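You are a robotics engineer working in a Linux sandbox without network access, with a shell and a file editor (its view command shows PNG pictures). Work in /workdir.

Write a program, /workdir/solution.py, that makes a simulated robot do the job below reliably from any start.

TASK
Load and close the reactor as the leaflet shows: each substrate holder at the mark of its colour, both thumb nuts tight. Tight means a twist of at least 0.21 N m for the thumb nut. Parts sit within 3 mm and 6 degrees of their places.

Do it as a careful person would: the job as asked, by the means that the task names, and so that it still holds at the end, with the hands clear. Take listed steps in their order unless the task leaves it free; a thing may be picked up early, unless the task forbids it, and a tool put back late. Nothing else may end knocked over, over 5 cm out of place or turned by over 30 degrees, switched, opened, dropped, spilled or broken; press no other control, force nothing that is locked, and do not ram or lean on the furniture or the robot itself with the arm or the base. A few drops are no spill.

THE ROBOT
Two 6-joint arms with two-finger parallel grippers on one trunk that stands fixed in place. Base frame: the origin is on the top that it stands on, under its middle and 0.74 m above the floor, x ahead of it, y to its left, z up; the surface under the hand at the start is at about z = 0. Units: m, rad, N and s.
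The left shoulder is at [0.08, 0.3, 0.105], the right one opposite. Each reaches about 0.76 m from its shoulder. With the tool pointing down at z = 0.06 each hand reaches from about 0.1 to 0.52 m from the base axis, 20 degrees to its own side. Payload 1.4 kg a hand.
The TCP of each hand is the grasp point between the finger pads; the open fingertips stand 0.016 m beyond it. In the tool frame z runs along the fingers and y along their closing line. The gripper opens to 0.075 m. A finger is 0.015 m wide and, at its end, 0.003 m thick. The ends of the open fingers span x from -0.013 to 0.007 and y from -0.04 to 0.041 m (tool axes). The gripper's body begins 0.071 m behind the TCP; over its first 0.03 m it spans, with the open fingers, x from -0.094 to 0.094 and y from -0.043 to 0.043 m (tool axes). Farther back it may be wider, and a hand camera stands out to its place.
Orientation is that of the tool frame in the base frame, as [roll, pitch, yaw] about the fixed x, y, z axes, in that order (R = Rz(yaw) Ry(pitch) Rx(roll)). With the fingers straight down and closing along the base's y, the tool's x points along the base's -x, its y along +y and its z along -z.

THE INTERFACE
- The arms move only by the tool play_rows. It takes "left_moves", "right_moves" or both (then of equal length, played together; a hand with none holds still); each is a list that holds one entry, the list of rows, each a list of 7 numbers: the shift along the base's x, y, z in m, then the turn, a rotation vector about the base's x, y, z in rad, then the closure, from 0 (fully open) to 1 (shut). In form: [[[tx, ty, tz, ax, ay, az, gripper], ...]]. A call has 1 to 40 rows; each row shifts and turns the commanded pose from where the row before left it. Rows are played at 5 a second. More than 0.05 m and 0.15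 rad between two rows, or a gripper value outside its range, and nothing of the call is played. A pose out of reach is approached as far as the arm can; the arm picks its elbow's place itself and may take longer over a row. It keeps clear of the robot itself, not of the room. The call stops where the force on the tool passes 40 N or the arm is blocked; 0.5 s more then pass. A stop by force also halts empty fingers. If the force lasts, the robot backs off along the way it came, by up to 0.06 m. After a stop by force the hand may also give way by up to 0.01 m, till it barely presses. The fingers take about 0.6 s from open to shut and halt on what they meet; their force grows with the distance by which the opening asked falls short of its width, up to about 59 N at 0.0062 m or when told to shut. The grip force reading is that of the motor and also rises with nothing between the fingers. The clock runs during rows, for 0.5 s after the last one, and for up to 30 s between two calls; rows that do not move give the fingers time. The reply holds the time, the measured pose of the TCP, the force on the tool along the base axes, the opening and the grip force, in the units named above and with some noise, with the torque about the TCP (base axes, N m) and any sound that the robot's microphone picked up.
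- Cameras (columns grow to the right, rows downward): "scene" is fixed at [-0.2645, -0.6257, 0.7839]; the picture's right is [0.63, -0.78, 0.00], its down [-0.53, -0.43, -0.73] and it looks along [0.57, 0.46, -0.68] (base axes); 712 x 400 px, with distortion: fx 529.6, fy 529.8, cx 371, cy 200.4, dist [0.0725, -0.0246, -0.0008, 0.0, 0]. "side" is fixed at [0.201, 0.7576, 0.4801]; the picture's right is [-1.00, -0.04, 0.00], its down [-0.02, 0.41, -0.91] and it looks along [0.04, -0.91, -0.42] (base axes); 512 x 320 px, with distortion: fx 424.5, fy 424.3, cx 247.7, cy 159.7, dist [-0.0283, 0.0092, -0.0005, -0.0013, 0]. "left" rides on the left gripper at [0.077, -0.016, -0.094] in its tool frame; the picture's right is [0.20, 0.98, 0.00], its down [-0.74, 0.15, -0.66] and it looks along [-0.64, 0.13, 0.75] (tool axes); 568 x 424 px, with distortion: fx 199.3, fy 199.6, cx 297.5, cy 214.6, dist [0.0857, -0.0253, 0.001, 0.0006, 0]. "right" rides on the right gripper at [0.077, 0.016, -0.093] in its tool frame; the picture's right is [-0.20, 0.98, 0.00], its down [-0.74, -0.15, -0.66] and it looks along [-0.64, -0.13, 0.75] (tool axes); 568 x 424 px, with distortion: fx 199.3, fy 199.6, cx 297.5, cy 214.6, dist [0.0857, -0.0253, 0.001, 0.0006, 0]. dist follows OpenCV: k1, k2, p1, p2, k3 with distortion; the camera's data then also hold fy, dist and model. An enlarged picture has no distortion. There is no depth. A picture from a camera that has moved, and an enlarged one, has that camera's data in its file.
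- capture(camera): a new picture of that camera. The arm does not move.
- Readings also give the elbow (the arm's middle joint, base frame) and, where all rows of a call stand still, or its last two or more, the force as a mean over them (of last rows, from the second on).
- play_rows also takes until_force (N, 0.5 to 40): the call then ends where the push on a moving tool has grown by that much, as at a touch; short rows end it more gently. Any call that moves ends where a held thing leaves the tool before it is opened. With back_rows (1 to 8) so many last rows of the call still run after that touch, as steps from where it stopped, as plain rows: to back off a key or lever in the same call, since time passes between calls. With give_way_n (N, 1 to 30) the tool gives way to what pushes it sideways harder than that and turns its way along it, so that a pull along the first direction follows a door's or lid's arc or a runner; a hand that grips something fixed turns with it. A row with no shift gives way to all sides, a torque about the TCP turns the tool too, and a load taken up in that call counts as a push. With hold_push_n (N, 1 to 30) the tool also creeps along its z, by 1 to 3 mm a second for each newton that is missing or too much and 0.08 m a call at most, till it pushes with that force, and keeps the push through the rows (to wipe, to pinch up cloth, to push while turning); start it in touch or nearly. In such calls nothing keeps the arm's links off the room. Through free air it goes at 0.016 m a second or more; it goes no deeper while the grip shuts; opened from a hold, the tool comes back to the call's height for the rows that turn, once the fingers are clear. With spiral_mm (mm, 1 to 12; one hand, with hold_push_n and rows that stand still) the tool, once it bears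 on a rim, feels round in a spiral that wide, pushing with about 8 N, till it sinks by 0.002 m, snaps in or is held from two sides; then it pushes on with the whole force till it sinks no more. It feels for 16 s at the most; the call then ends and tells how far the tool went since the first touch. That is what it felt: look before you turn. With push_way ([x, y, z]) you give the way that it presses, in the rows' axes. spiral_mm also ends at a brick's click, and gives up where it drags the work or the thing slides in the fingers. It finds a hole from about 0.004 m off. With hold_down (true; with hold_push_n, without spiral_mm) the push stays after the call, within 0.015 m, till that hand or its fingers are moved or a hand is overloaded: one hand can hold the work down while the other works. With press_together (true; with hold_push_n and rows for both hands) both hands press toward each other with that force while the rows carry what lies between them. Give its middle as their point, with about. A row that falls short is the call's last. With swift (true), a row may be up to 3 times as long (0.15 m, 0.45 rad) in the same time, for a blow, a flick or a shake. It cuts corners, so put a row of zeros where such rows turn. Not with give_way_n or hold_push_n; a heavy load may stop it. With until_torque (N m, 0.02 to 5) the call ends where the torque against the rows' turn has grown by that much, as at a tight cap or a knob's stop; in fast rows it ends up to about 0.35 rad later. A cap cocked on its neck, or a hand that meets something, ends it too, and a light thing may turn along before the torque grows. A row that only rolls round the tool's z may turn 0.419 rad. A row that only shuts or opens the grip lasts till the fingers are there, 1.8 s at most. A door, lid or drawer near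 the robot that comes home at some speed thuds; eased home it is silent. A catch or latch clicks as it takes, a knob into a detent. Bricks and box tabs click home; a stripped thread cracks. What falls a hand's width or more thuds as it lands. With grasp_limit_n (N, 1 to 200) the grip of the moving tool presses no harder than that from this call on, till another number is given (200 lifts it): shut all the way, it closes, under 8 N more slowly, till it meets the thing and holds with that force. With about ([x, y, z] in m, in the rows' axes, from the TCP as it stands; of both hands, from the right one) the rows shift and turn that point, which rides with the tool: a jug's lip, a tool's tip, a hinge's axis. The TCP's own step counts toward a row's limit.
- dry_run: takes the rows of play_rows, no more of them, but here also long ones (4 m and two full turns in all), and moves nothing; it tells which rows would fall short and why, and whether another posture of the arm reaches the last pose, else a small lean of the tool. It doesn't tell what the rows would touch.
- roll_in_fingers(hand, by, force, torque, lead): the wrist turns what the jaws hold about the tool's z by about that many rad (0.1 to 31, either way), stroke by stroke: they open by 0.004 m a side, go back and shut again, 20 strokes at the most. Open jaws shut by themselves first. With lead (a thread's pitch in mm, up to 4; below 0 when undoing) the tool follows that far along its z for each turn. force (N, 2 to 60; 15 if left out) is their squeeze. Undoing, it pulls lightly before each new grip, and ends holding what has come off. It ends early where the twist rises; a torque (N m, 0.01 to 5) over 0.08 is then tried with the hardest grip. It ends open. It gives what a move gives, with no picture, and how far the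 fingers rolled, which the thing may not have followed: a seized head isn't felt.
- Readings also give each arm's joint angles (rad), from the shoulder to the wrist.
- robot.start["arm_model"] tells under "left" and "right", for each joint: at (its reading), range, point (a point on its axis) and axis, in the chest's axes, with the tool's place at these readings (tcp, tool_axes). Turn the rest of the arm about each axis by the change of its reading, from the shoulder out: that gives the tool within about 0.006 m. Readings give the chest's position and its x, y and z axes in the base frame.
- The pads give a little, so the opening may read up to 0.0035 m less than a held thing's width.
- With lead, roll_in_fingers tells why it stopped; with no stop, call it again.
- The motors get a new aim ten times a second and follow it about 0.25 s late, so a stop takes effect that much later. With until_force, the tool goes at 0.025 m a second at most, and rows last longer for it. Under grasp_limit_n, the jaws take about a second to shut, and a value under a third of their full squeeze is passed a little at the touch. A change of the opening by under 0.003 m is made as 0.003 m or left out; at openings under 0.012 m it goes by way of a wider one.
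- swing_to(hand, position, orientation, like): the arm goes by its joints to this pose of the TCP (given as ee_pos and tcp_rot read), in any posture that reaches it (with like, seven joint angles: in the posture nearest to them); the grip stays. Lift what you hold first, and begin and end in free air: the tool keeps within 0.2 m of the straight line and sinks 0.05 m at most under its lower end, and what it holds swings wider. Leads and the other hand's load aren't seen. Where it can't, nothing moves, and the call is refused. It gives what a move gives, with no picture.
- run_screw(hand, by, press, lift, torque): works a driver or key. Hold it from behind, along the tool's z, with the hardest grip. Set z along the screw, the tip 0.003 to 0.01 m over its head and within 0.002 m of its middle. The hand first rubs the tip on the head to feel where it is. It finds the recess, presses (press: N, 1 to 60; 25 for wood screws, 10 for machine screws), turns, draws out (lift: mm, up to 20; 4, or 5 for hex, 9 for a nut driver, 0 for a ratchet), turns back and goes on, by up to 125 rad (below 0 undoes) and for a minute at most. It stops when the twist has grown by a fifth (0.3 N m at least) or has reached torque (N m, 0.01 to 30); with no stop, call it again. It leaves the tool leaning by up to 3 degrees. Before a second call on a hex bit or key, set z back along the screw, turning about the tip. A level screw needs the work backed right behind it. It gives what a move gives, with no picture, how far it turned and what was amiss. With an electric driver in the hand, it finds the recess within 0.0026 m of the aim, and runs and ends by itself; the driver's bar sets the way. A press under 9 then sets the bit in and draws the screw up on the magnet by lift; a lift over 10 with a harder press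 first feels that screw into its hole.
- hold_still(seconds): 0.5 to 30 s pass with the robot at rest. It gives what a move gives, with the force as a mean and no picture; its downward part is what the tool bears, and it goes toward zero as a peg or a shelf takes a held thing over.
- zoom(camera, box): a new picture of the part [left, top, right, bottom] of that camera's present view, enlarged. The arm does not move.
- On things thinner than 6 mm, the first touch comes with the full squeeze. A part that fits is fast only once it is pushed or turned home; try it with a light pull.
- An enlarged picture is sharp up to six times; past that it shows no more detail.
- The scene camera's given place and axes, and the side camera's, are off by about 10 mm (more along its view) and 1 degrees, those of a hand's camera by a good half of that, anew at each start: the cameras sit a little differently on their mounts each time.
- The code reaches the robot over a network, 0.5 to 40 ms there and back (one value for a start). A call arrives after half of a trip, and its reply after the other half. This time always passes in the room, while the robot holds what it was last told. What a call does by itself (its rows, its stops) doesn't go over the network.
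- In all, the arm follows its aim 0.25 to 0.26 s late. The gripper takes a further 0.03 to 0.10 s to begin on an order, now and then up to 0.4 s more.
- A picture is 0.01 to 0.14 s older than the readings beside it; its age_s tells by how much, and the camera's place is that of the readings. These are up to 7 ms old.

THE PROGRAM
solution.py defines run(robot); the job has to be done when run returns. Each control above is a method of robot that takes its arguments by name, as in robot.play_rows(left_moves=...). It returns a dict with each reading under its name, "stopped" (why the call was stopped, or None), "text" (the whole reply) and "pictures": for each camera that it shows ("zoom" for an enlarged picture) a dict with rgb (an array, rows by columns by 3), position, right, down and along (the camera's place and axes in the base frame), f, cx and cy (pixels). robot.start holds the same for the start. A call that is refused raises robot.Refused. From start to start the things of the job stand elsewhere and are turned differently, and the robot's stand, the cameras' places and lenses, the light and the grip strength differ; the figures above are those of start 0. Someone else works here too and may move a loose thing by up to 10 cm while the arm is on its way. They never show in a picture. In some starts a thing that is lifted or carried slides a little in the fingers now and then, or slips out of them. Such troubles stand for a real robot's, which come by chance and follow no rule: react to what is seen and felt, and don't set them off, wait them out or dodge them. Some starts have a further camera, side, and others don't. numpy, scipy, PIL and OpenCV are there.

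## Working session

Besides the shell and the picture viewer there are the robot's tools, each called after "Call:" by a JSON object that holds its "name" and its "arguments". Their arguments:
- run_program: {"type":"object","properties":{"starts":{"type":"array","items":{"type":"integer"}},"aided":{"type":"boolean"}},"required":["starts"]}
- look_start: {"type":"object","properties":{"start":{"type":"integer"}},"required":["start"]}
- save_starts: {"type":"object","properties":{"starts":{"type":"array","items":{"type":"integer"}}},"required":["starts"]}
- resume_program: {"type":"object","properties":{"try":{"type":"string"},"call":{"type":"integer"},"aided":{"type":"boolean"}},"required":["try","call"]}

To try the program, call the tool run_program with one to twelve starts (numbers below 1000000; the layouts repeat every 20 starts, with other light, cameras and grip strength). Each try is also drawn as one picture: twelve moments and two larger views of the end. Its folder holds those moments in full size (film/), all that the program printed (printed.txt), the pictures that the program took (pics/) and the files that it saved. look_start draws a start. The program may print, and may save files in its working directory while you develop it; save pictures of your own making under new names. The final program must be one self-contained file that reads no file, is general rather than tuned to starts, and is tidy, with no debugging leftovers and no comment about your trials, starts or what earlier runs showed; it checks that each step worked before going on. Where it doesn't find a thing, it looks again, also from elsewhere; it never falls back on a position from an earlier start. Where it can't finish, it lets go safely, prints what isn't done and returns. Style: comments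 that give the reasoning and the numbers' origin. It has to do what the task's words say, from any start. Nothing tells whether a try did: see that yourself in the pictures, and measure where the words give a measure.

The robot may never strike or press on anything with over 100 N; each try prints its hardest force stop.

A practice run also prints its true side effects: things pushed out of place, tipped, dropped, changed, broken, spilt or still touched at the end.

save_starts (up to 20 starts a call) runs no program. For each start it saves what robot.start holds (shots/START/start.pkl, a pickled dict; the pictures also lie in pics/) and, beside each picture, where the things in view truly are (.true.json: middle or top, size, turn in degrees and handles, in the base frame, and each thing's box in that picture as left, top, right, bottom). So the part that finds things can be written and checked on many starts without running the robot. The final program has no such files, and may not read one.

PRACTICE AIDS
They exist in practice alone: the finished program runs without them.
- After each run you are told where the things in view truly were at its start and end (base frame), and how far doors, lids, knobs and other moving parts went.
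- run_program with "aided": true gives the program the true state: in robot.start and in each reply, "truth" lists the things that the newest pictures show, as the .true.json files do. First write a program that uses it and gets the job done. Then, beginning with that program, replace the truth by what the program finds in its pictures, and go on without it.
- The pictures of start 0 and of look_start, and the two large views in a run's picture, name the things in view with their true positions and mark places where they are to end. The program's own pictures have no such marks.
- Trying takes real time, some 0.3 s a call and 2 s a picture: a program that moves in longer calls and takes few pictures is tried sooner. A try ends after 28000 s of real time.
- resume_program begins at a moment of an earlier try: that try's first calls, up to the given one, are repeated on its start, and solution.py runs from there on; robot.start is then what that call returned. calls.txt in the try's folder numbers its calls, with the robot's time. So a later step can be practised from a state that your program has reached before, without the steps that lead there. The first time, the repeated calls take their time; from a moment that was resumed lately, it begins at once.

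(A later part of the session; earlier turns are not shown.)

```bash
cd /workdir && cat src/45_room.py src/50_see.py src/55_recognise.py | grep -v '#DBG$'
```

```text
# ---------------------------------------------------------------------------------------------
# Keeping clear
# ---------------------------------------------------------------------------------------------

class Room:
    """What one arm has to keep clear of: the table, a cloud of points, and the robot itself."""

    def __init__(self, arm, cloud, centres, radii):
        """The other arm is given as balls."""
        self.arm, self.tree = arm, cKDTree(cloud, balanced_tree=False)
        trunk = np.linspace([0, 0, 0], [-0.04, 0, 0.6], 9)  # the post between the arms
        self.other = np.vstack([centres, trunk]), np.append(radii, [0.1] * len(trunk))

    def gap(self, points, radii=0.0, horizon=0.03):
        """Least distance of each set of points (or balls) from things, up to the horizon."""
        distance = self.tree.query(points, distance_upper_bound=horizon + np.max(radii))[0]
        return np.minimum((np.minimum(distance, points[..., 2]) - radii).min(-1), horizon)

    def arm_gap(self, joints, with_fingers=True, horizon=0.03):
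        """Least gap around the arm in each posture. Without the fingers, it is left to the caller
        to look at these and at what they hold more closely."""
        centres, radii = self.arm.balls(joints)
        checked = list(range(6, 15)) if with_fingers else [6, 7, 8, 9, 10, 11, 14]
        gaps = [self.gap(centres[..., checked, :], radii[checked], horizon)]
        if with_fingers and self.arm.held:
            skin = self.arm.held.shape.skin
            load = spread(self.arm.tool_at(joints) @ self.arm.grip, skin[::len(skin) // 60])
            gaps.append(self.gap(load, 4 * MM, horizon))
            centres, radii = np.concatenate([centres, load], -2), np.append(radii, [4 * MM] * load.shape[-2])

        def between(first, others, other_radii):
            apart = np.linalg.norm(centres[..., first:, None, :] - others[..., None, :, :], axis=-1)
            return (apart - radii[first:, None] - other_radii).min((-1, -2))

        return np.min(gaps + [between(1, *self.other), between(11, centres[..., :5, :], radii[:5] + 0.01)], axis=0)

    def route(self, goal, margin=0.02):
        """Joint angles to go through on the way to the goal, or None."""
        start, linkage = self.arm.command, self.arm.linkage
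        ends = np.array([start, goal])
        end_gaps, end_balls = self.arm_gap(ends), self.arm.balls(ends)[0]

        def is_clear(waypoints):
            path = np.vstack([np.linspace(a, b, 2 + int(np.abs(b - a).max() / 0.04))
                              for a, b in zip([start] + waypoints, waypoints)])
            # The ends may lie closer to things than the margin; then the gap has to open steadily.
            away = np.linalg.norm(self.arm.balls(path)[0][:, None] - end_balls, axis=-1).max(-1)
            needed = np.minimum((end_gaps - 2 * MM + 0.25 * away).min(1), margin)
            return (linkage.spare(path) >= min(linkage.spare(start), 0)).all() and (self.arm_gap(path) >= needed).all()

        def raised(joints, size):  # the shoulder leans back and the forearm comes up
            change = size * CHANCE.uniform([-0.3, -1, -0.8, -0.8, -0.5, -0.5], [0.3, 0.1, 0.3, 0.2, 0.5, 0.5])
            return linkage.clip(joints + change, 0.02)

        if is_clear([goal]):
            return [goal]
        for size in np.linspace(0.1, 1.0, 40):
            for detour in ([raised((start + goal) / 2, size)], [raised(start, size), raised(goal, size)]):
                if is_clear(detour + [goal]):
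                    return detour + [goal]
        return None

    def go_to_first(self, goals):
        """Move to the first of the postures to which there is a way."""
        for goal in [*goals[:3], *goals[3:150:25]]:  # the first ones tend to be alike
            waypoints = self.route(goal)
            if waypoints:
                return self.arm.follow(waypoints)
        raise NoWay(f'no clear way for the {self.arm.name} arm')

    def viewpoints(self, points, distances, slants, margin=0.025, count=20000):
        """Clear postures that show the points, and the camera's frame in each. The camera's
        distance and its slant from the vertical lie in the given ranges."""
        def axes_about(z, hint):
            x = unit(np.cross(hint, z))
            return np.stack([x, np.cross(z, x), z], -1)

        bearing, slant = CHANCE.uniform(0, 2 * math.pi, count), CHANCE.uniform(*slants, count)
        outward = np.c_[np.sin(slant) * np.cos(bearing), np.sin(slant) * np.sin(bearing), np.cos(slant)]
        # The fingers fill the middle of the picture's lower half, so the aim lies in the upper one.
        aim = unit(CHANCE.uniform([-0.6, -0.6, 1], [0.6, -0.2, 1], (count, 3)))
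        cameras = np.tile(np.eye(4), (count, 1, 1))
        cameras[:, :3, :3] = (axes_about(-outward, CHANCE.normal(size=(count, 3)))
                              @ axes_about(aim, EY).swapaxes(1, 2))
        cameras[:, :3, 3] = (points.min(0) + points.max(0)) / 2 + outward * CHANCE.uniform(*distances, (count, 1))
        joints = self.arm.joints_for(cameras @ inverse(self.arm.mount))
        # Near a stretched elbow or a folded wrist the arm is slow to come to rest.
        good = (self.arm.linkage.spare(joints) > 0.03) & (joints[:, 2] > 0.9) & (np.sin(joints[:, 4]) > 0.55)
        good[good] = self.arm_gap(joints[good], horizon=margin) >= margin
        local = (points - cameras[:, None, :3, 3]) @ cameras[:, :3, :3]
        across, down = np.moveaxis(local[..., :2] / np.maximum(local[..., 2:], MM), -1, 0)
        shown = good * ((np.abs(across) < 1.2) & (down > -0.92) & (down < 0.1)).mean(1)
        good &= shown >= 0.95 * shown.max()
        return joints[good], cameras[good]


# ---------------------------------------------------------------------------------------------
# Finding things in a picture
# ---------------------------------------------------------------------------------------------

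COARSE_TO_FINE = [12 * MM, 12 * MM, 8 * MM, 5 * MM, 3 * MM, 2 * MM, 1 * MM, 0.7 * MM, 0.4 * MM]
# Hue range (degrees) and least saturation of the paints on the marks, as the hand cameras show them.
PAINTS = {'blue': (200, 245, 0.4), 'orange': (5, 32, 0.62), 'green': (105, 160, 0.38)}


def refit(views, body, loose, reach, others, good, across=np.eye(3)):
    """Fit the body where it is thought to be and, unless the views bear that out well, also from
    places around, along the first two axes of across. Returns the support of the best pose, in which
    the body is left."""
    expected, best = body.frame, (-1.0, None)
    reaches = [step for step in COARSE_TO_FINE if step <= reach]
    for offset in np.vstack([np.zeros(3), Shape.ring(0.8 * reach, 0, 0, 6) @ across.T]):
        body.frame = shifted(expected, offset)
        fit(views, [body], {body: loose}, reaches, others)
        shares, lengths = np.array([support(view, body, others) for view in views]).T
        step = step_between(expected, body.frame)
        share = shares @ lengths / max(lengths.sum(), 30) * (step @ loose @ step < 30)
        best = max(best, (share, body.frame), key=lambda found: found[0])
        if best[0] > good:
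            break
    share, body.frame = best
    return share


def paint_masks(rgb):
    hue, saturation, value = cv2.split(cv2.cvtColor(cv2.blur(rgb, (3, 3)).astype(np.float32), cv2.COLOR_RGB2HSV))
    return {colour: (hue > low) & (hue < high) & (saturation > least) & (value > 45)
            for colour, (low, high, least) in PAINTS.items()}


def block_guesses(view):
    """Poses of the block that would put its three marks on painted spots in the view."""
    spots = []
    for colour, mask in paint_masks(view.rgb).items():
        _, _, stats, middles = cv2.connectedComponentsWithStats(mask.astype(np.uint8))
        for area, pixel in zip(stats[1:, cv2.CC_STAT_AREA], middles[1:]):
            place = view.on_level(pixel, BLOCK_TOP)
            if 80 < area / (view.pixels_per_metre(place) * MM) ** 2 < 1500:  # a mark has 310 mm2 on top
                spots.append((colour, place))
    guesses = []
    for (first, a), (second, b), (third, c) in itertools.permutations(spots, 3):
        length, crooked = norm(c - a) / (BORES[2] - BORES[0]), norm((a + c) / 2 - b)
        if len({first, second, third}) == 3 and 0.7 < length < 1.4 and crooked < 10 * MM:
            turn = rot(UP * heading(c - a))
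            middle = view.at + ((a + b + c) / 3 - view.at) / length
            guesses.append(pose(turn, middle - turn @ [0, MARK_Y, BLOCK_TOP]))
    return guesses


def find_block(view, expected=(), others=()):
    """The block as the view shows it, with the covariance of its pose; or None."""
    best, best_share = None, 0.6
    for frame in list(expected) + block_guesses(view):
        block = Body(BLOCK, frame)
        block.covariance = fit([view], [block], {block: leeway(0.02, 0.1)}, COARSE_TO_FINE,
                               [view.hand, *others])[block]
        share, length = support(view, block, [view.hand, *others])
        if share > best_share and length > 500:
            best, best_share = block, share
    return best


def mark_colours(view, block):
    """For each bore, the share of its mark that shows each of the paints (3 x 3)."""
    patch = np.array(list(itertools.product((-9, -3, 3, 9), (-2, 2), (0,)))) * MM + [0, MARK_Y, BLOCK_TOP]
    pixels = np.array([view.project(apply(block.frame, patch + x * EX)) for x in BORES])
    masks = paint_masks(view.rgb)
    return np.stack([view.sample(pixels, masks[colour].astype(np.float32)).mean(1) for colour in COLOURS], 1)


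# ---------------------------------------------------------------------------------------------
# Recognising loose parts
# ---------------------------------------------------------------------------------------------

# Logarithms of red and of blue over green, less those of the table, as measured with the hand
# cameras. Shadows and a camera's colour cast both drop out of these.
TINTS = (('table', 0, 0), ('board', 0.33, -0.11), ('grey', 0.13, 0.07), ('grey', 0.09, 0.2),
         ('yellow', 0.33, -0.7), ('yellow', 0.14, -0.3), ('blue', -0.13, 0.5), ('green', -0.34, -0.25),
         ('orange', 0.67, -0.29))
KINDS_BY_TINT = {**{colour: [HOLDER] for colour in COLOURS}, 'yellow': [NUT],
                 'grey': [LID, LINER, SPRING, NUT]}  # glare can bleach the brass
CAP = 22 * MM  # from a holder's middle to that of its coloured cap
UPRIGHT, TIPPED, PROPPED = (0, 180), (90, 28, 152), (55, 125)  # the angles at which parts come to rest


def chroma(rgb):
    levels = np.log(cv2.blur(rgb, (3, 3)).astype(np.float32) + 4)
    return levels[..., [0, 2]] - levels[..., 1:2]


def table_colours(view, block):
    """Samples of the table's colour as this camera renders it, from a ring around the block."""
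    ring = apply(block.frame, Shape.ring(1, 0, 0, 60) * [0.17, 0.09, 0])
    shown = view.contains(ring) & ~block.hides(view.at, ring, 3 * MM) & ~view.hand.hides(view.at, ring, 3 * MM)
    return list(view.sample(view.project(ring)[None], chroma(view.rgb))[0, shown])


def sort_pixels(view):
    """Give the view, for each tint, a mask of the pixels whose colour is nearest to it. The outline
    of the bare table and boards then counts as an edge: a shaded wall differs from them in tint only."""
    colours = (chroma(view.rgb) - view.table)[:, :, None]
    nearest = np.linalg.norm(colours - [tint[1:] for tint in TINTS], axis=-1).argmin(-1)
    nearest[(view.rgb[..., 0] > 235) & (colours[..., 0, 0] > 0.35)] = -1  # orange, its red cut off by glare
    green, as_table = view.rgb[..., 1], nearest == 0
    nearest[as_table & (green < 0.4 * np.median(np.append(green[as_table], 0)))] = 2  # black steel mirrors the table
    names, free = np.array([tint[0] for tint in TINTS]), ~silhouette(view, [view.hand], 2 * MM)
    view.masks = {name: (names == name)[nearest] & free for name in names}
    view.bare = cv2.medianBlur((view.masks['table'] | view.masks['board']).astype(np.uint8), 5)
    view.light = np.dstack([view.light, cv2.GaussianBlur(view.bare * np.float32(60 ** 2), (0, 0), 1.0)])
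    return view


def silhouette(view, bodies, grow=0.0):
    mask = np.zeros(view.rgb.shape[:2], np.uint8)
    for body in bodies:
        for solid in body.shape.solids:
            corners = apply(body.frame, solid.corners)
            if ((corners - view.at) @ view.frame[:3, 2]).min() > MM:
                hull = cv2.convexHull(view.project(corners).round().astype(np.int32))
                cv2.fillConvexPoly(mask, hull, 1)
                cv2.polylines(mask, [hull], True, 1, 1 + int(2 * grow * view.pixels_per_metre(corners.mean(0))))
    return mask > 0


def is_bare(view, part):
    """Whether the view shows bare ground in the part's place."""
    return view.bare[silhouette(view, [part])].mean() > 0.65


def depth_in(mask):
    """Each pixel's distance from the mask's outline."""
    return cv2.distanceTransform(mask.astype(np.uint8), cv2.DIST_L2, cv2.DIST_MASK_PRECISE)


def spots_in(view, known):
    """The widest places of the tinted patches that the known bodies do not account for. For each:
    its tint, the kinds of part that are about as wide, and its middle."""
    free = ~silhouette(view, known, 2 * MM)
    scale = view.focal / view.at[2] * max(-view.frame[2, 2], 0.4)  # pixels per metre, roughly
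    for tint, kinds in KINDS_BY_TINT.items():
        mask = view.masks[tint] & free
        _, labels, stats, _ = cv2.connectedComponentsWithStats((~mask).astype(np.uint8), connectivity=4)
        depths = depth_in(mask | (stats[:, cv2.CC_STAT_AREA] < (0.028 * scale) ** 2)[labels])  # holes filled
        peaks = np.argwhere((depths == cv2.dilate(depths, np.ones((5, 5)))) & (depths > 3.5 * MM * scale))
        untaken = np.ones_like(mask, np.uint8)
        for peak in sorted(map(tuple, peaks.tolist()), key=lambda peak: -depths[peak]):
            if untaken[peak]:
                cv2.circle(untaken, peak[::-1], int(min(1.4 * depths[peak], 1000)), 0, -1)
                labels = cv2.connectedComponents((depths > 0.75 * depths[peak]).astype(np.uint8))[1]
                ridge = np.argwhere(labels == labels[peak])[:, ::-1]
                near = np.linalg.norm(ridge - peak[::-1], axis=1) < 1.5 * depths[peak]
                middle = view.on_level(ridge[near].mean(0), 23 * MM)  # about the height of a part's middle
                width = 2 * depths[peak] / view.pixels_per_metre(middle)
                fitting = [kind for kind in kinds if 0.4 < width / kind.width < 1.45]
                if fitting:
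                    yield tint, fitting, middle


def resting_parts(kind, eye, point, level, tips):
    """Parts on the level, tipped by the angles (degrees) in all directions, with their middle
    (a holder's cap) on the line of sight through the point."""
    for tip in tips:
        if tip % 90 and kind.half > kind.width / 2:  # a long part does not stay as steep as a flat one
            tip = 90 + 0.4 * (tip - 90)
        for bearing in np.linspace(0, 2 * math.pi, 1 + round(15 * math.sin(tip * DEG)), endpoint=False):
            turn = rot(UP * bearing) @ rot(EY * tip * DEG)
            offset = turn[:, 2] * CAP * (kind is HOLDER)
            height = level - (kind.shape.corners @ turn[2]).min() + offset[2]
            yield Part(kind, pose(turn, eye + (point - eye) * (eye[2] - height) / (eye - point)[2] - offset))


def stands_out(view, part, tint):
    """Whether the part is set off from what is around it, as no drawing in the leaflet is."""
    rim = silhouette(view, [part], 5 * MM) & ~silhouette(view, [part], 2 * MM)
    return sum(mask[rim].mean() for name, mask in view.masks.items() if name not in (tint, 'grey')) > 0.35


def likeliest(view, guesses, tilt, others, best=None):
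    """Of the parts guessed, the one that best explains the view's edges once it is fitted."""
    loose = leeway([8 * MM, 8 * MM, 4 * MM], [tilt, tilt, 0.4])
    dots = np.vstack([part.dots[::5] for part in guesses])
    others = [view.hand] + [body for body in others if body.hides(view.at, dots, 0.01).any()]
    for part in guesses:
        height = part.at[2]
        fit([view], [part], {part: loose}, np.array([5, 3, 2, 1]) * part.kind.width / 36, others)
        if support(view, part, others, 1.2 * MM)[0] > 0.55:
            fit([view], [part], {part: loose}, COARSE_TO_FINE[5:], others)
            part.support, length = support(view, part, others)
            part.sight = unit(view.at - part.at)
            # More edges borne out count for more, or a liner would do as well without its mouth.
            part.evidence = (part.support - 0.6 - tilt / 8) * length
            shown = view.contains(part.dots) & ~view.hand.hides(view.at, part.dots, 0)
            if part.support > 0.68 and shown.mean() > 0.8 and abs(part.at[2] - height) < 0.012:
                best = max(best or part, part, key=lambda part: part.evidence)
    return best


def recognise(view, kinds, point, level, others):
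    """The part of one of the kinds that the view shows near the point, however it lies; or None."""
    def guesses(points, tips):
        return [part for kind, point in itertools.product(kinds, points)
                for part in resting_parts(kind, view.at, point, level, tips)]

    best = likeliest(view, guesses(np.vstack([point, point + Shape.ring(6 * MM, 0, 0, 5)]), UPRIGHT), 0.01, others)
    for points, tips, enough in (([point], TIPPED, 0.95), (point + Shape.ring(4 * MM, 0, 0, 3), TIPPED, 0.8),
                                 ([point], PROPPED, 0.8)):
        if not best or best.support < enough:
            best = likeliest(view, guesses(points, tips), 0.2, others, best)
    if best:
        best = likeliest(view, [Part(best.kind, best.frame @ FLIP)], 0.05, others, best)
    return best


def edge_maps(view, known):
    """For eight directions, how distinct an edge runs past each pixel, other than those of known bodies."""
    unexplained = (~silhouette(view, [view.hand], 2 * MM)).astype(np.uint8)
    for body in known:
        for pixel in view.project(apply(body.frame, body.edges_in(view, known)[0])).round().astype(int).tolist():
            cv2.circle(unexplained, pixel, round(2.5 * MM * view.pixels_per_metre(body.at)), 0, -1)
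    light_per_level = 2 * np.sqrt(view.light.mean(2, keepdims=True) + 25)
    right, down = (cv2.Sobel(view.light, -1, *order, scale=1 / 8) / light_per_level for order in ((1, 0), (0, 1)))
    slopes = np.array([np.linalg.norm(right * math.cos(angle) + down * math.sin(angle), axis=2)
                       for angle in np.arange(8) * math.pi / 8])
    steepest = slopes.max(0)
    ridge = steepest > 0.75 * cv2.dilate(steepest, np.ones((5, 5)))
    slopes = np.maximum(slopes - 2 * np.roll(slopes, 4, axis=0) - 2 * np.median(steepest), 0) * ridge * unexplained
    return np.array([cv2.dilate(slope / (slope + 3), np.ones((3, 3))) for slope in slopes])


def sweep(view, maps, part, shifts):
    """Give the part that one of the shifts with which it meets the most edges. Returns their share."""
    points, directions, weights = part.edges_in(view)
    points = apply(part.frame, points)
    normals = view.edge_normals(points, directions @ part.frame[:3, :3].T)[1]
    ways = np.round(np.arctan2(normals[:, 1], normals[:, 0]) * 8 / math.pi).astype(int) % 8
    pixels = np.clip(view.project(points + shifts[:, None]).round(), 0, view.size - 1).astype(int)
    shares = maps[ways, pixels[..., 1], pixels[..., 0]] @ weights / (weights.sum() + 1)
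    shares *= np.minimum(view.contains(part.dots + shifts[:, None]).mean(1), view.contains(part.dots).mean()) > 0.7
    part.frame = shifted(part.frame, shifts[shares.argmax()])
    return shares.max()


# Heights (mm) of the bar's middle, and its slopes: on the ground or its strips of wood,
# on top of the block, and propped up on something.
BAR_RESTS = ([(height, 0) for height in (4, 13, 24, 60, 94, 119)] + [(94, -14), (94, 14), (104, -8), (104, 8)]
             + [(7 + 1.9 * abs(slope), slope) for slope in range(-42, 43, 6) if slope])


def bar_guesses(view, known, least_share):
    """Lay the bar against each long straight edge in the view; returns it in the poses that fit best."""
    maps, guesses = edge_maps(view, known), []
    edges = cv2.Canny(cv2.GaussianBlur(view.rgb, (0, 0), 1.0), 15, 30) * (maps.max(0) > 0.3)
    least = int(0.07 * view.pixels_per_metre(view.on_level(view.size / 2, 0)))
    lines = cv2.HoughLinesP(edges, 1, DEG / 4, least // 2, minLineLength=least, maxLineGap=least // 5)
    lines = [] if lines is None else sorted(lines.reshape(-1, 2, 2), key=lambda ends: -norm(ends[1] - ends[0]))
    for ends, (height, slope), side in itertools.product(lines[:30], BAR_RESTS, (-1, 1)):
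        a, b = view.on_level(ends, height * MM + BAR.half)
        toward = view.at - (a + b) / 2
        along = unit(unit(b - a) + math.tan(slope * DEG) * toward / toward[2])
        across = unit(np.cross(UP, along))
        bar = Part(BAR, pose(np.c_[along, across, np.cross(along, across)], (a + b) / 2)
                   @ pose(at=(0, side * BAR.width / 2, -BAR.half)))
        guesses.append((sweep(view, maps, bar, np.outer(np.arange(-0.08, 0.08, 3 * MM), along)), bar))
    guesses = [guess for guess in sorted(guesses, key=lambda guess: -guess[0])[:60] if not guess[1].is_buried(known)]
    return [bar for share, bar in guesses[:8] if share > max(least_share, 0.8 * guesses[0][0])]
```

```bash
cd /workdir && cat src/60_survey.py src/65_stock.py | grep -v '#DBG$'
```

```text
# ---------------------------------------------------------------------------------------------
# The workplace: what is known of it, and how it is surveyed
# ---------------------------------------------------------------------------------------------

# The part of the table that the arms reach, in cells of 1 cm.
CELL = 0.01
GRID = np.stack(np.meshgrid(np.arange(0, 0.8, CELL), np.arange(-0.85, 0.85, CELL), [0.0], indexing='ij'),
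                -1)[:, :, 0]
CLUTTER = 0.13  # the hands start over the things, at about this height
STEEPEST = 2.8  # the slope of the standing leaflet


def cells(points):
    """The grid's indices for the points."""
    indices = ((points - GRID[0, 0])[:, :2] / CELL).round().astype(int)
    return tuple(np.clip(indices, 0, np.array(GRID.shape[:2]) - 1).T)


def square(half, count):
    """A level grid of count by count points around the origin."""
    ticks = np.linspace(-half, half, count)
    return np.array(list(itertools.product(ticks, ticks, [0])))


def disc(middle, radius):
    return middle + np.vstack([Shape.ring(r * radius, 0, 0, 12) for r in (0.5, 1)])


def standing_flat(block):
    return Body(BLOCK, pose(rot(UP * heading(block.frame[:3, 0])), block.at * [1, 1, 0]))


class Workplace:
    def __init__(self, robot):
        self.robot = robot
        self.arms = [Arm(robot, 'left'), Arm(robot, 'right')]
        self.block, self.colours = None, None
        self.boards, self.parts, self.surveyed = [], [], False
        self.lost_at = np.array([0.3, 0, 0])  # where to begin looking for a part
        self.sought_in_vain = collections.Counter()
        self.failed_picks = []  # tool poses
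        # Heights of what is not known by its shape. Until the table has been seen, anything may
        # stand under the hands and, rising steeply as the leaflet does, behind them.
        self.heaps = np.clip(STEEPEST * (GRID[..., 0] - 0.44), CLUTTER, 0.28)

    def other(self, arm):
        return self.arms[1 - self.arms.index(arm)]

    def arm_near(self, point):
        return self.arms[0 if point[1] > 0 else 1]

    def bodies(self, without=()):
        held = [arm.held for arm in self.arms]
        return [body for body in [self.block] + self.boards + self.parts
                if body and body not in held and body not in without]

    def room(self, arm, without=(), alone=False):
        """The arm's surroundings; if alone, as they will be once the other arm is parked."""
        other = self.other(arm)
        cloud = [(GRID + self.heaps[..., None] * UP)[self.heaps > 0]]
        cloud += [apply(body.frame, body.shape.skin) for body in self.bodies(without)]
        if other.held:
            cloud.append(apply(other.tool @ other.grip, other.held.shape.skin))
        return Room(arm, np.vstack(cloud), *other.balls(PARKED if alone else other.joints))

    def park(self, arm):
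        if not arm.parked:
            self.room(arm).go_to_first([PARKED])

    def fit_fingers(self, arm, views):
        """Find how the camera sits on the hand, from the fingers in its pictures."""
        hand = Body(arm.hand().shape, np.eye(4))
        for view in views:
            view.frame = arm.nominal_mount
        fit(views, [hand], {hand: leeway(0.01, 0.01)}, COARSE_TO_FINE + [0.5 * MM])
        arm.mount = inverse(hand.frame) @ arm.nominal_mount

    def solve_errors(self, sightings):
        """The arms' errors and the block's place that best explain the sightings: tuples of an
        arm, its joints, the block in its camera's frame, and that pose's covariance.
        Returns each sighting's misfit in standard deviations."""
        prior = np.concatenate([Arm.ERROR_SPREAD, Arm.ERROR_SPREAD, [1, 1, 10]]) ** -2.0
        unmodelled = np.linalg.inv(leeway(0.7 * MM, 0.004))
        for tolerance in (100, 100, 30, 10, 5, 5):
            matrix = np.diag(prior)
            vector = -prior * np.concatenate([arm.errors for arm in self.arms] + [np.zeros(3)])
            misfits = []
            for arm, joints, seen, covariance in sightings:
                camera = arm.tool_at(joints) @ arm.mount
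                rates = arm.error_rates(joints)
                rates[:3] += np.cross(rates[3:].T, camera[:3, :3] @ seen[:3, 3]).T
                rows = np.zeros((6, 39))
                first = 18 * self.arms.index(arm)
                rows[:, first:first + 18] = rates
                rows[[0, 1, 5], [36, 37, 38]] = -1  # the block stands flat on the table
                miss = step_between(camera @ seen, self.block.frame)
                weight = np.linalg.inv(covariance + unmodelled)
                misfits.append(math.sqrt(miss @ weight @ miss))
                weight /= 1 + (misfits[-1] / tolerance) ** 2
                matrix += rows.T @ weight @ rows
                vector += rows.T @ weight @ miss
            step = np.linalg.solve(matrix, vector)
            for arm, change in zip(self.arms, step[:36].reshape(2, 18)):
                arm.errors = arm.errors + change
            self.block.frame = moved(self.block.frame, np.array([*step[36:38], 0, 0, 0, step[38]]))
        return np.array(misfits)

    def seek_block(self, arm):
        """Look over the table, from its middle outward, until the block shows."""
        for y in (0.0, -0.2, 0.2, -0.1, 0.1, -0.35, 0.35, 0.0, -0.2):
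            room, area = self.room(arm), disc(np.array([0.32, y, BLOCK_TOP]), 0.14)
            postures, _ = room.viewpoints(area, (0.28, 0.42), (15 * DEG, 55 * DEG))
            if len(postures):
                room.go_to_first(postures[np.abs(postures - arm.command).sum(1).argsort()])
                block = find_block(arm.look(area, 0.06))
                if block:
                    return standing_flat(block)
        raise Trouble('the reactor block is nowhere to be seen')

    def calibrate(self, views_each=11):
        """Learn the arms' errors by looking at the block in postures as unlike as possible."""
        sightings, paint = [], np.zeros((3, 3))
        self.block = None
        for arm in reversed(self.arms):
            self.park(self.other(arm))
            self.block = self.block or self.seek_block(arm)
            visited, finger_views, table, count = [arm.command], [], [], 0
            while count < views_each:
                if len(visited) > 2 * views_each:
                    raise Trouble(f'the {arm.name} camera does not make out the block')
                room = self.room(arm)
                postures, _ = room.viewpoints(self.block.corners, (0.2, 0.42), (5 * DEG, 58 * DEG))
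                novelty = np.linalg.norm((postures[:, None] - visited) * [2, 2, 2, 1, 1, 0.6], axis=2).min(1)
                room.go_to_first(postures[(0.15 * np.abs(postures - arm.command).max(1) - novelty).argsort()])
                visited.append(arm.command)
                if len(finger_views) < 4:
                    finger_views.append(arm.look(apply(arm.tool, [(0, 0.06, 0.016), (0, -0.06, 0.016),
                                                                  (-0.04, 0, -0.03)]), 0.02))
                    self.fit_fingers(arm, finger_views)
                view = arm.look(self.block.corners, 0.04 if count < 3 else 0.012)
                block = find_block(view, [self.block.frame])
                if block:
                    count += 1
                    paint += mark_colours(view, block)
                    table += table_colours(view, block)
                    sightings.append((arm, arm.joints, inverse(view.frame) @ block.frame, block.covariance))
                    misfits = self.solve_errors(sightings)
            arm.table = np.median(table, axis=0)
        if np.median(misfits) > 6:
            raise Trouble('the sightings of the block disagree')
        order = max(itertools.permutations(range(3)), key=lambda order: paint[range(3), order].sum())
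        self.colours = [COLOURS[i] for i in order]

    def check_block(self):
        """Look at the block anew; if it has been moved, so has all that is in it."""
        arm, was = self.arm_near(self.block.at), self.block.frame
        fitted = [part for part in self.parts if part.place is not None]
        self.face(arm, self.block.corners, (0.25, 0.35), (20 * DEG, 45 * DEG), lambda sights: sights @ was[:3, 1])
        for _ in range(4):
            seen = find_block(arm.look(self.block.corners, 0.03), [self.block.frame], fitted)
            if seen and np.abs(seen.corners - self.block.corners)[:, :2].max() < 5 * MM:
                break
            self.block = standing_flat(seen) if seen else self.seek_block(arm)
        for part in fitted:
            part.frame = self.block.frame @ inverse(was) @ part.frame
        return arm

    def face(self, arm, points, distances, slants, cost, screens=()):
        """Bring the arm's camera to where it sees the points past the screening bodies. Its
        direction from them is chosen by a cost among random ones, so that no two looks are alike."""
        busy = self.other(arm).held
        if not busy:
            self.park(self.other(arm))
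        room = self.room(arm)
        # A hand that holds a part needs room to move, and is to be seen together with the block.
        postures, cameras = (room.viewpoints(np.vstack([points, self.block.corners]), distances, slants, 0.045)
                             if busy else room.viewpoints(points, distances, slants))
        eyes = cameras[:, :3, 3]
        costs = cost(unit(eyes - points.mean(0))) + 0.05 * np.abs(postures - arm.command).sum(1)
        order = costs.argsort()[:150]
        hidden = [sum(body.hides(eye, points, 2 * MM).mean() for body in screens) for eye in eyes[order]]
        arm.closure = 0.0
        room.go_to_first(postures[order[(costs[order] + hidden).argsort()]])


# ---------------------------------------------------------------------------------------------
# Taking stock of the parts
# ---------------------------------------------------------------------------------------------

# Middles of overlapping views that cover the table as far as the arms reach, in an order that
# keeps the ways short.
STATIONS = np.array([(x, y, 0.02) for x, y in (
    (0.26, 0.1), (0.43, 0.1), (0.43, 0.3), (0.26, 0.3), (0.26, 0.5), (0.42, 0.5),
    (0.42, -0.5), (0.26, -0.5), (0.26, -0.3), (0.42, -0.3), (0.43, -0.1), (0.26, -0.1))])
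# Parts that have rolled away may lie farther out.
OUTSKIRTS = np.array([(0.3, 0.68, 0.02), *((0.62, y, 0.02) for y in np.linspace(0.5, -0.5, 5)), (0.3, -0.68, 0.02)])
RISER = Shape(5).box(6, 31, 8, 20)  # two such strips of wood hold the bar off its board
SURE = 0.85  # more of a part's edges than chance, or a part of another kind, will bear out


class Store(Workplace):
    def loose_parts(self, kind=None):
        return [part for part in self.parts if part.place is None and kind in (None, part.kind)]

    def levels(self, points, without=None):
        """The height of the ground under each point: the table, a board, the block or a fitted part."""
        on_table = np.asarray(points) * [1, 1, 0]
        return np.max([solid.top(apply(inverse(body.frame), on_table), body.frame[2, :3])
                       for body in self.bodies(without or self.loose_parts()) for solid in body.shape.solids], axis=0)

    @staticmethod
    def level_at(view, point):
        """The height of the ground around the point, judged by how much of it is wood."""
        pixels = view.project(disc(point, 0.05))[None]
        wood = view.sample(pixels, view.masks['board'].astype(np.uint8)).sum()
        return BOARD_TOP * min(wood / max(view.sample(pixels, view.bare).sum(), 1), 1)

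    def rest(self, part, eye):
        """A picture tells distance and tilt least well: let the part settle on the ground along the
        line of sight, unless it clearly lies on something else. The ground's edges are known to 5 mm."""
        points = apply(part.frame, part.shape.skin)
        tilts = (square(DEG, 13) * [7 if part.kind is BAR else 2, 2, 0]) @ rot(UP * heading(part.frame[:3, 0])).T
        heights = points[:, 2] + np.cross(tilts[:, None], points - part.at)[..., 2]
        drops = min(((heights - self.levels(points + aside, [part])).min(1)
                     for aside in Shape.ring(5 * MM, 0, 0, 5)), key=lambda drops: abs(drops.max()))
        if abs(drops.max()) < 9 * MM:
            slide = (part.at - eye) * drops.max() / (eye - part.at)[2]
            part.frame = moved(part.frame, np.append(slide, tilts[drops.argmax()]))

    def find_boards(self, views):
        fine = cv2.resize(GRID, None, fx=5, fy=5) + BOARD_TOP * UP
        wood = np.zeros(fine.shape[:2], np.uint8)
        for view in views:
            mask = cv2.morphologyEx(view.masks['board'].astype(np.uint8), cv2.MORPH_OPEN, np.ones((7, 7)))
            wood |= view.sample(view.project(fine), mask) & view.contains(fine)
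        self.boards = []
        for outline in cv2.findContours(wood, cv2.RETR_EXTERNAL, cv2.CHAIN_APPROX_SIMPLE)[0]:
            places = fine[outline[:, 0, 1], outline[:, 0, 0], :2] / MM
            middle, (length, width), degrees = cv2.minAreaRect(places.astype(np.float32))
            if min(length, width) > 100:
                self.boards.append(Body(Shape(5).box(length / 2, width / 2, 0, BOARD_TOP / MM),
                                        pose(rot(UP * degrees * DEG), np.append(middle, 0) * MM)))
        for bar in self.loose_parts(BAR):
            under = pose(rot(UP * heading(bar.frame[:3, 0])), bar.at * [1, 1, 0])
            self.boards += [Body(RISER, under @ pose(at=side * 0.06 * EX)) for side in (-1, 1)]

    def carve_heaps(self, views):
        """Nothing stands as high as a line of sight that reaches the bare table or a board."""
        ceiling = self.heaps.copy()
        for view in views:
            bare = cv2.erode(view.bare, np.ones((9, 9)))
            for height in np.arange(0, 0.16, CELL):
                points = GRID + height * UP
                clear = view.contains(points) & (view.sample(view.project(points), bare) > 0)
                ceiling[clear] = np.minimum(ceiling[clear], height)
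        for body in self.bodies():  # these are kept clear of by their shapes
            ceiling[cells(apply(body.frame, body.shape.skin))] = 0
        ceiling = cv2.morphologyEx(ceiling, cv2.MORPH_OPEN, np.ones((3, 3)))
        self.heaps = np.minimum(ceiling, STEEPEST * CELL * depth_in(ceiling > 0))
        feet = GRID[..., 0] < 0.145  # here are only the flat plates that the arms stand on
        self.heaps[feet] = np.minimum(self.heaps[feet], 0.02)

    def is_in_heap(self, part):
        """Whether it would lie within the leaflet, whose drawings look much like the parts."""
        return self.surveyed and np.median(self.heaps[cells(part.dots)] - part.dots[:, 2]) > 0.04

    def forget(self, part):
        self.parts.remove(part)
        self.lost_at = part.at

    def forget_gone(self, view, middle, radius):
        """Forget the loose parts around the middle in whose places bare ground shows. Returns them."""
        gone = [part for part in self.loose_parts() if norm(part.at - middle) < radius
                and view.contains(part.corners).all() and is_bare(view, part)]
        for part in gone:
            self.forget(part)
        return gone

    def comb(self, view, station, kind):
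        """Lay a part of the kind on the ground all round the station, in every way; returns it in the
        poses that fit best. That finds one whose tint does not set it off, as on the block."""
        maps, guesses = edge_maps(view, self.bodies(self.boards)), []
        for middle in station * [1, 1, 0] + square(0.12, 5):
            shifts = square(0.029, 30)
            shifts[:, 2] = self.levels(middle + shifts)
            shifts = shifts[self.heaps[cells(middle + shifts)] < 0.04]  # not among the leaflet's drawings
            if len(shifts):
                tried = [(sweep(view, maps, part, shifts), part)
                         for part in resting_parts(kind, middle + UP, middle, 0, UPRIGHT + TIPPED)]
                guesses.append(max(tried, key=lambda guess: guess[0]))
        guesses.sort(key=lambda guess: -guess[0])
        return [part for share, part in guesses[:3] if share > max(0.35, 0.8 * guesses[0][0])]

    def make_out(self, view, part, others):
        """The part as the view shows it, at or near where it is thought to be; or None."""
        guesses = [Part(part.kind, shifted(part.frame, part.sight * rise * MM)) for rise in (0, -5, 5, -10, 10)]
        if part.kind is BAR:
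            guesses += [bar for bar in bar_guesses(view, others, 0.5) if norm(bar.at - part.at) < 0.04]
            return likeliest(view, guesses, 0.1, others)
        point = part.at + CAP * part.axis * (part.kind is HOLDER)
        afresh = recognise(view, [part.kind], point, self.levels([point])[0], others)
        seen = likeliest(view, guesses, 0.1, others, afresh)
        # Chance edges can pass for a part's, but will not have its paint or brass between them.
        tint = 'yellow' if part.kind is NUT else part.colour
        if seen and tint and seen.support < SURE and view.masks[tint][silhouette(view, [seen])].mean() < 0.1:
            return None
        return seen

    def confirm(self, arm, guesses, colour=None):
        """Put the first of the guessed parts on the list that an enlarged picture bears out."""
        known = self.bodies(self.boards)
        for guess in guesses:
            view, guess.colour = sort_pixels(arm.look(guess.corners, 0.03)), colour
            part = self.make_out(view, guess, known)
            if not part or part.support < 0.75 or is_bare(view, part):
                continue
            mistaken = [other for other in self.loose_parts()
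                        if other.support < SURE < part.support and part.is_buried([other])]
            twins = [twin for twin in self.parts if twin.kind is part.kind and twin not in mistaken
                     and angle_between(part.at - view.at, twin.at - view.at) < 3 * DEG]
            if not twins and not part.is_buried(self.bodies(self.boards + mistaken)):
                part.colour = colour
                self.parts = [other for other in self.parts if other not in mistaken] + [part]
                return

    def take_stock(self, station, slant=0.0):
        """Look down on the station and bring the list of parts up to date. Returns the view."""
        arm, area = self.arm_near(station), disc(station, 0.15)
        self.face(arm, area, (0.26, 0.36), (0, slant + 25 * DEG), lambda sights: abs(np.arccos(sights[:, 2]) - slant))
        view = sort_pixels(arm.look(area, 0.01))
        self.forget_gone(view, station, 0.18)
        if self.lacking()[BAR, None]:
            bars = bar_guesses(view, self.bodies(self.boards), 0.45 if self.surveyed else 0.58)
            self.confirm(arm, [bar for bar in bars if not self.is_in_heap(bar)][:3])
        for tint, kinds, middle in spots_in(view, self.bodies(self.boards)):
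            beyond = view.on_level(view.project(middle[None]), 0)
            at_robot = middle[0] < (0.04 if self.surveyed else 0.11)  # only a lost part gets between the arms' feet
            if at_robot or any(part.hides(view.at, beyond, 3 * MM)[0] for part in self.parts):
                continue
            close, level = sort_pixels(arm.look(middle[None], 0.065)), self.level_at(view, middle)
            part = recognise(close, kinds, middle, level, self.bodies(self.boards))
            if not part or not stands_out(close, part, tint):
                continue
            part.colour = tint if part.kind is HOLDER else None
            wanted = self.lacking()[part.kind, part.colour] or not self.surveyed
            if part.support > SURE or wanted and not self.is_in_heap(part):
                self.parts.append(part)
                drop = part.corners[:, 2].min() - level
                part.frame = shifted(part.frame, (drop < 7 * MM) * drop * (part.at - view.at) / (view.at - part.at)[2])
        for kind, colour in self.lacking() - self.sought_in_vain:
            if self.surveyed and kind is not BAR:
                self.confirm(arm, self.comb(view, station, kind), colour)
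        return view

    def survey(self):
        views = [self.take_stock(station) for station in STATIONS]
        self.find_boards(views)
        self.carve_heaps(views)
        self.surveyed = True
        self.search()

    def colour_for(self, kind, x):
        return self.colours[BORES.index(x)] if kind is HOLDER else None

    def balance(self):
        """For each kind and colour, how many more parts are known than the leaflet shows."""
        balance = collections.Counter((part.kind, part.colour) for part in self.parts)
        balance.subtract((kind, self.colour_for(kind, x)) for kind, x in LEAFLET)
        return balance

    def lacking(self):
        return -self.balance()

    def forget_surplus(self):
        """A doubtful part that is one too many may be a lacking one, mistaken for another kind."""
        for part in sorted(self.loose_parts(), key=lambda part: part.support):
            if part.support < SURE and self.balance()[part.kind, part.colour] > 0:
                self.parts.remove(part)

    def search(self):
        """Look for the lacking parts, outward from where one was last missed; then once more, aslant.
        What is not found may be hidden by other parts, and is left until it is needed."""
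        near = np.clip(self.lost_at, STATIONS.min(0) - [0.04, 0.08, 0], STATIONS.max(0) + [0.04, 0.08, 0])
        stations = [near] + sorted(STATIONS, key=lambda station: norm(station - near))
        for slant, station in itertools.product((0, 30 * DEG), [*stations, *OUTSKIRTS]):
            if not self.lacking() - self.sought_in_vain:
                break
            self.forget_surplus()
            known = list(self.parts)
            with contextlib.suppress(NoWay, Missing):
                view = self.take_stock(station + CHANCE.uniform(-0.03, 0.03, 3) * [1, 1, 0], slant)
                for part in [part for part in self.parts if part not in known and part.support < SURE]:
                    self.inspect(part)
                self.carve_heaps([view])
        self.sought_in_vain = self.lacking()

    def inspect(self, part):
        """Make sure how the part lies. That shows best from close by, at 45 degrees to its axis."""
        arm, others = self.arm_near(part.at), self.bodies(self.boards + [part])

        def askew(sights):
            return np.abs(np.arccos(np.abs(sights @ part.axis)) - 45 * DEG)

        for _ in range(3):
            self.face(arm, part.corners, (0.15, 0.32), (10 * DEG, 55 * DEG), askew, others)
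            view = sort_pixels(arm.look(part.corners, 0.025))
            seen = self.make_out(view, part, others)
            if seen:
                part.frame, part.support = seen.frame, seen.support
                self.rest(part, view.at)
                if askew(unit(view.at - part.at)) < 25 * DEG:
                    return
        if not seen:
            self.forget(part)
            raise Missing(f'the {part.name} is not where it was')
```

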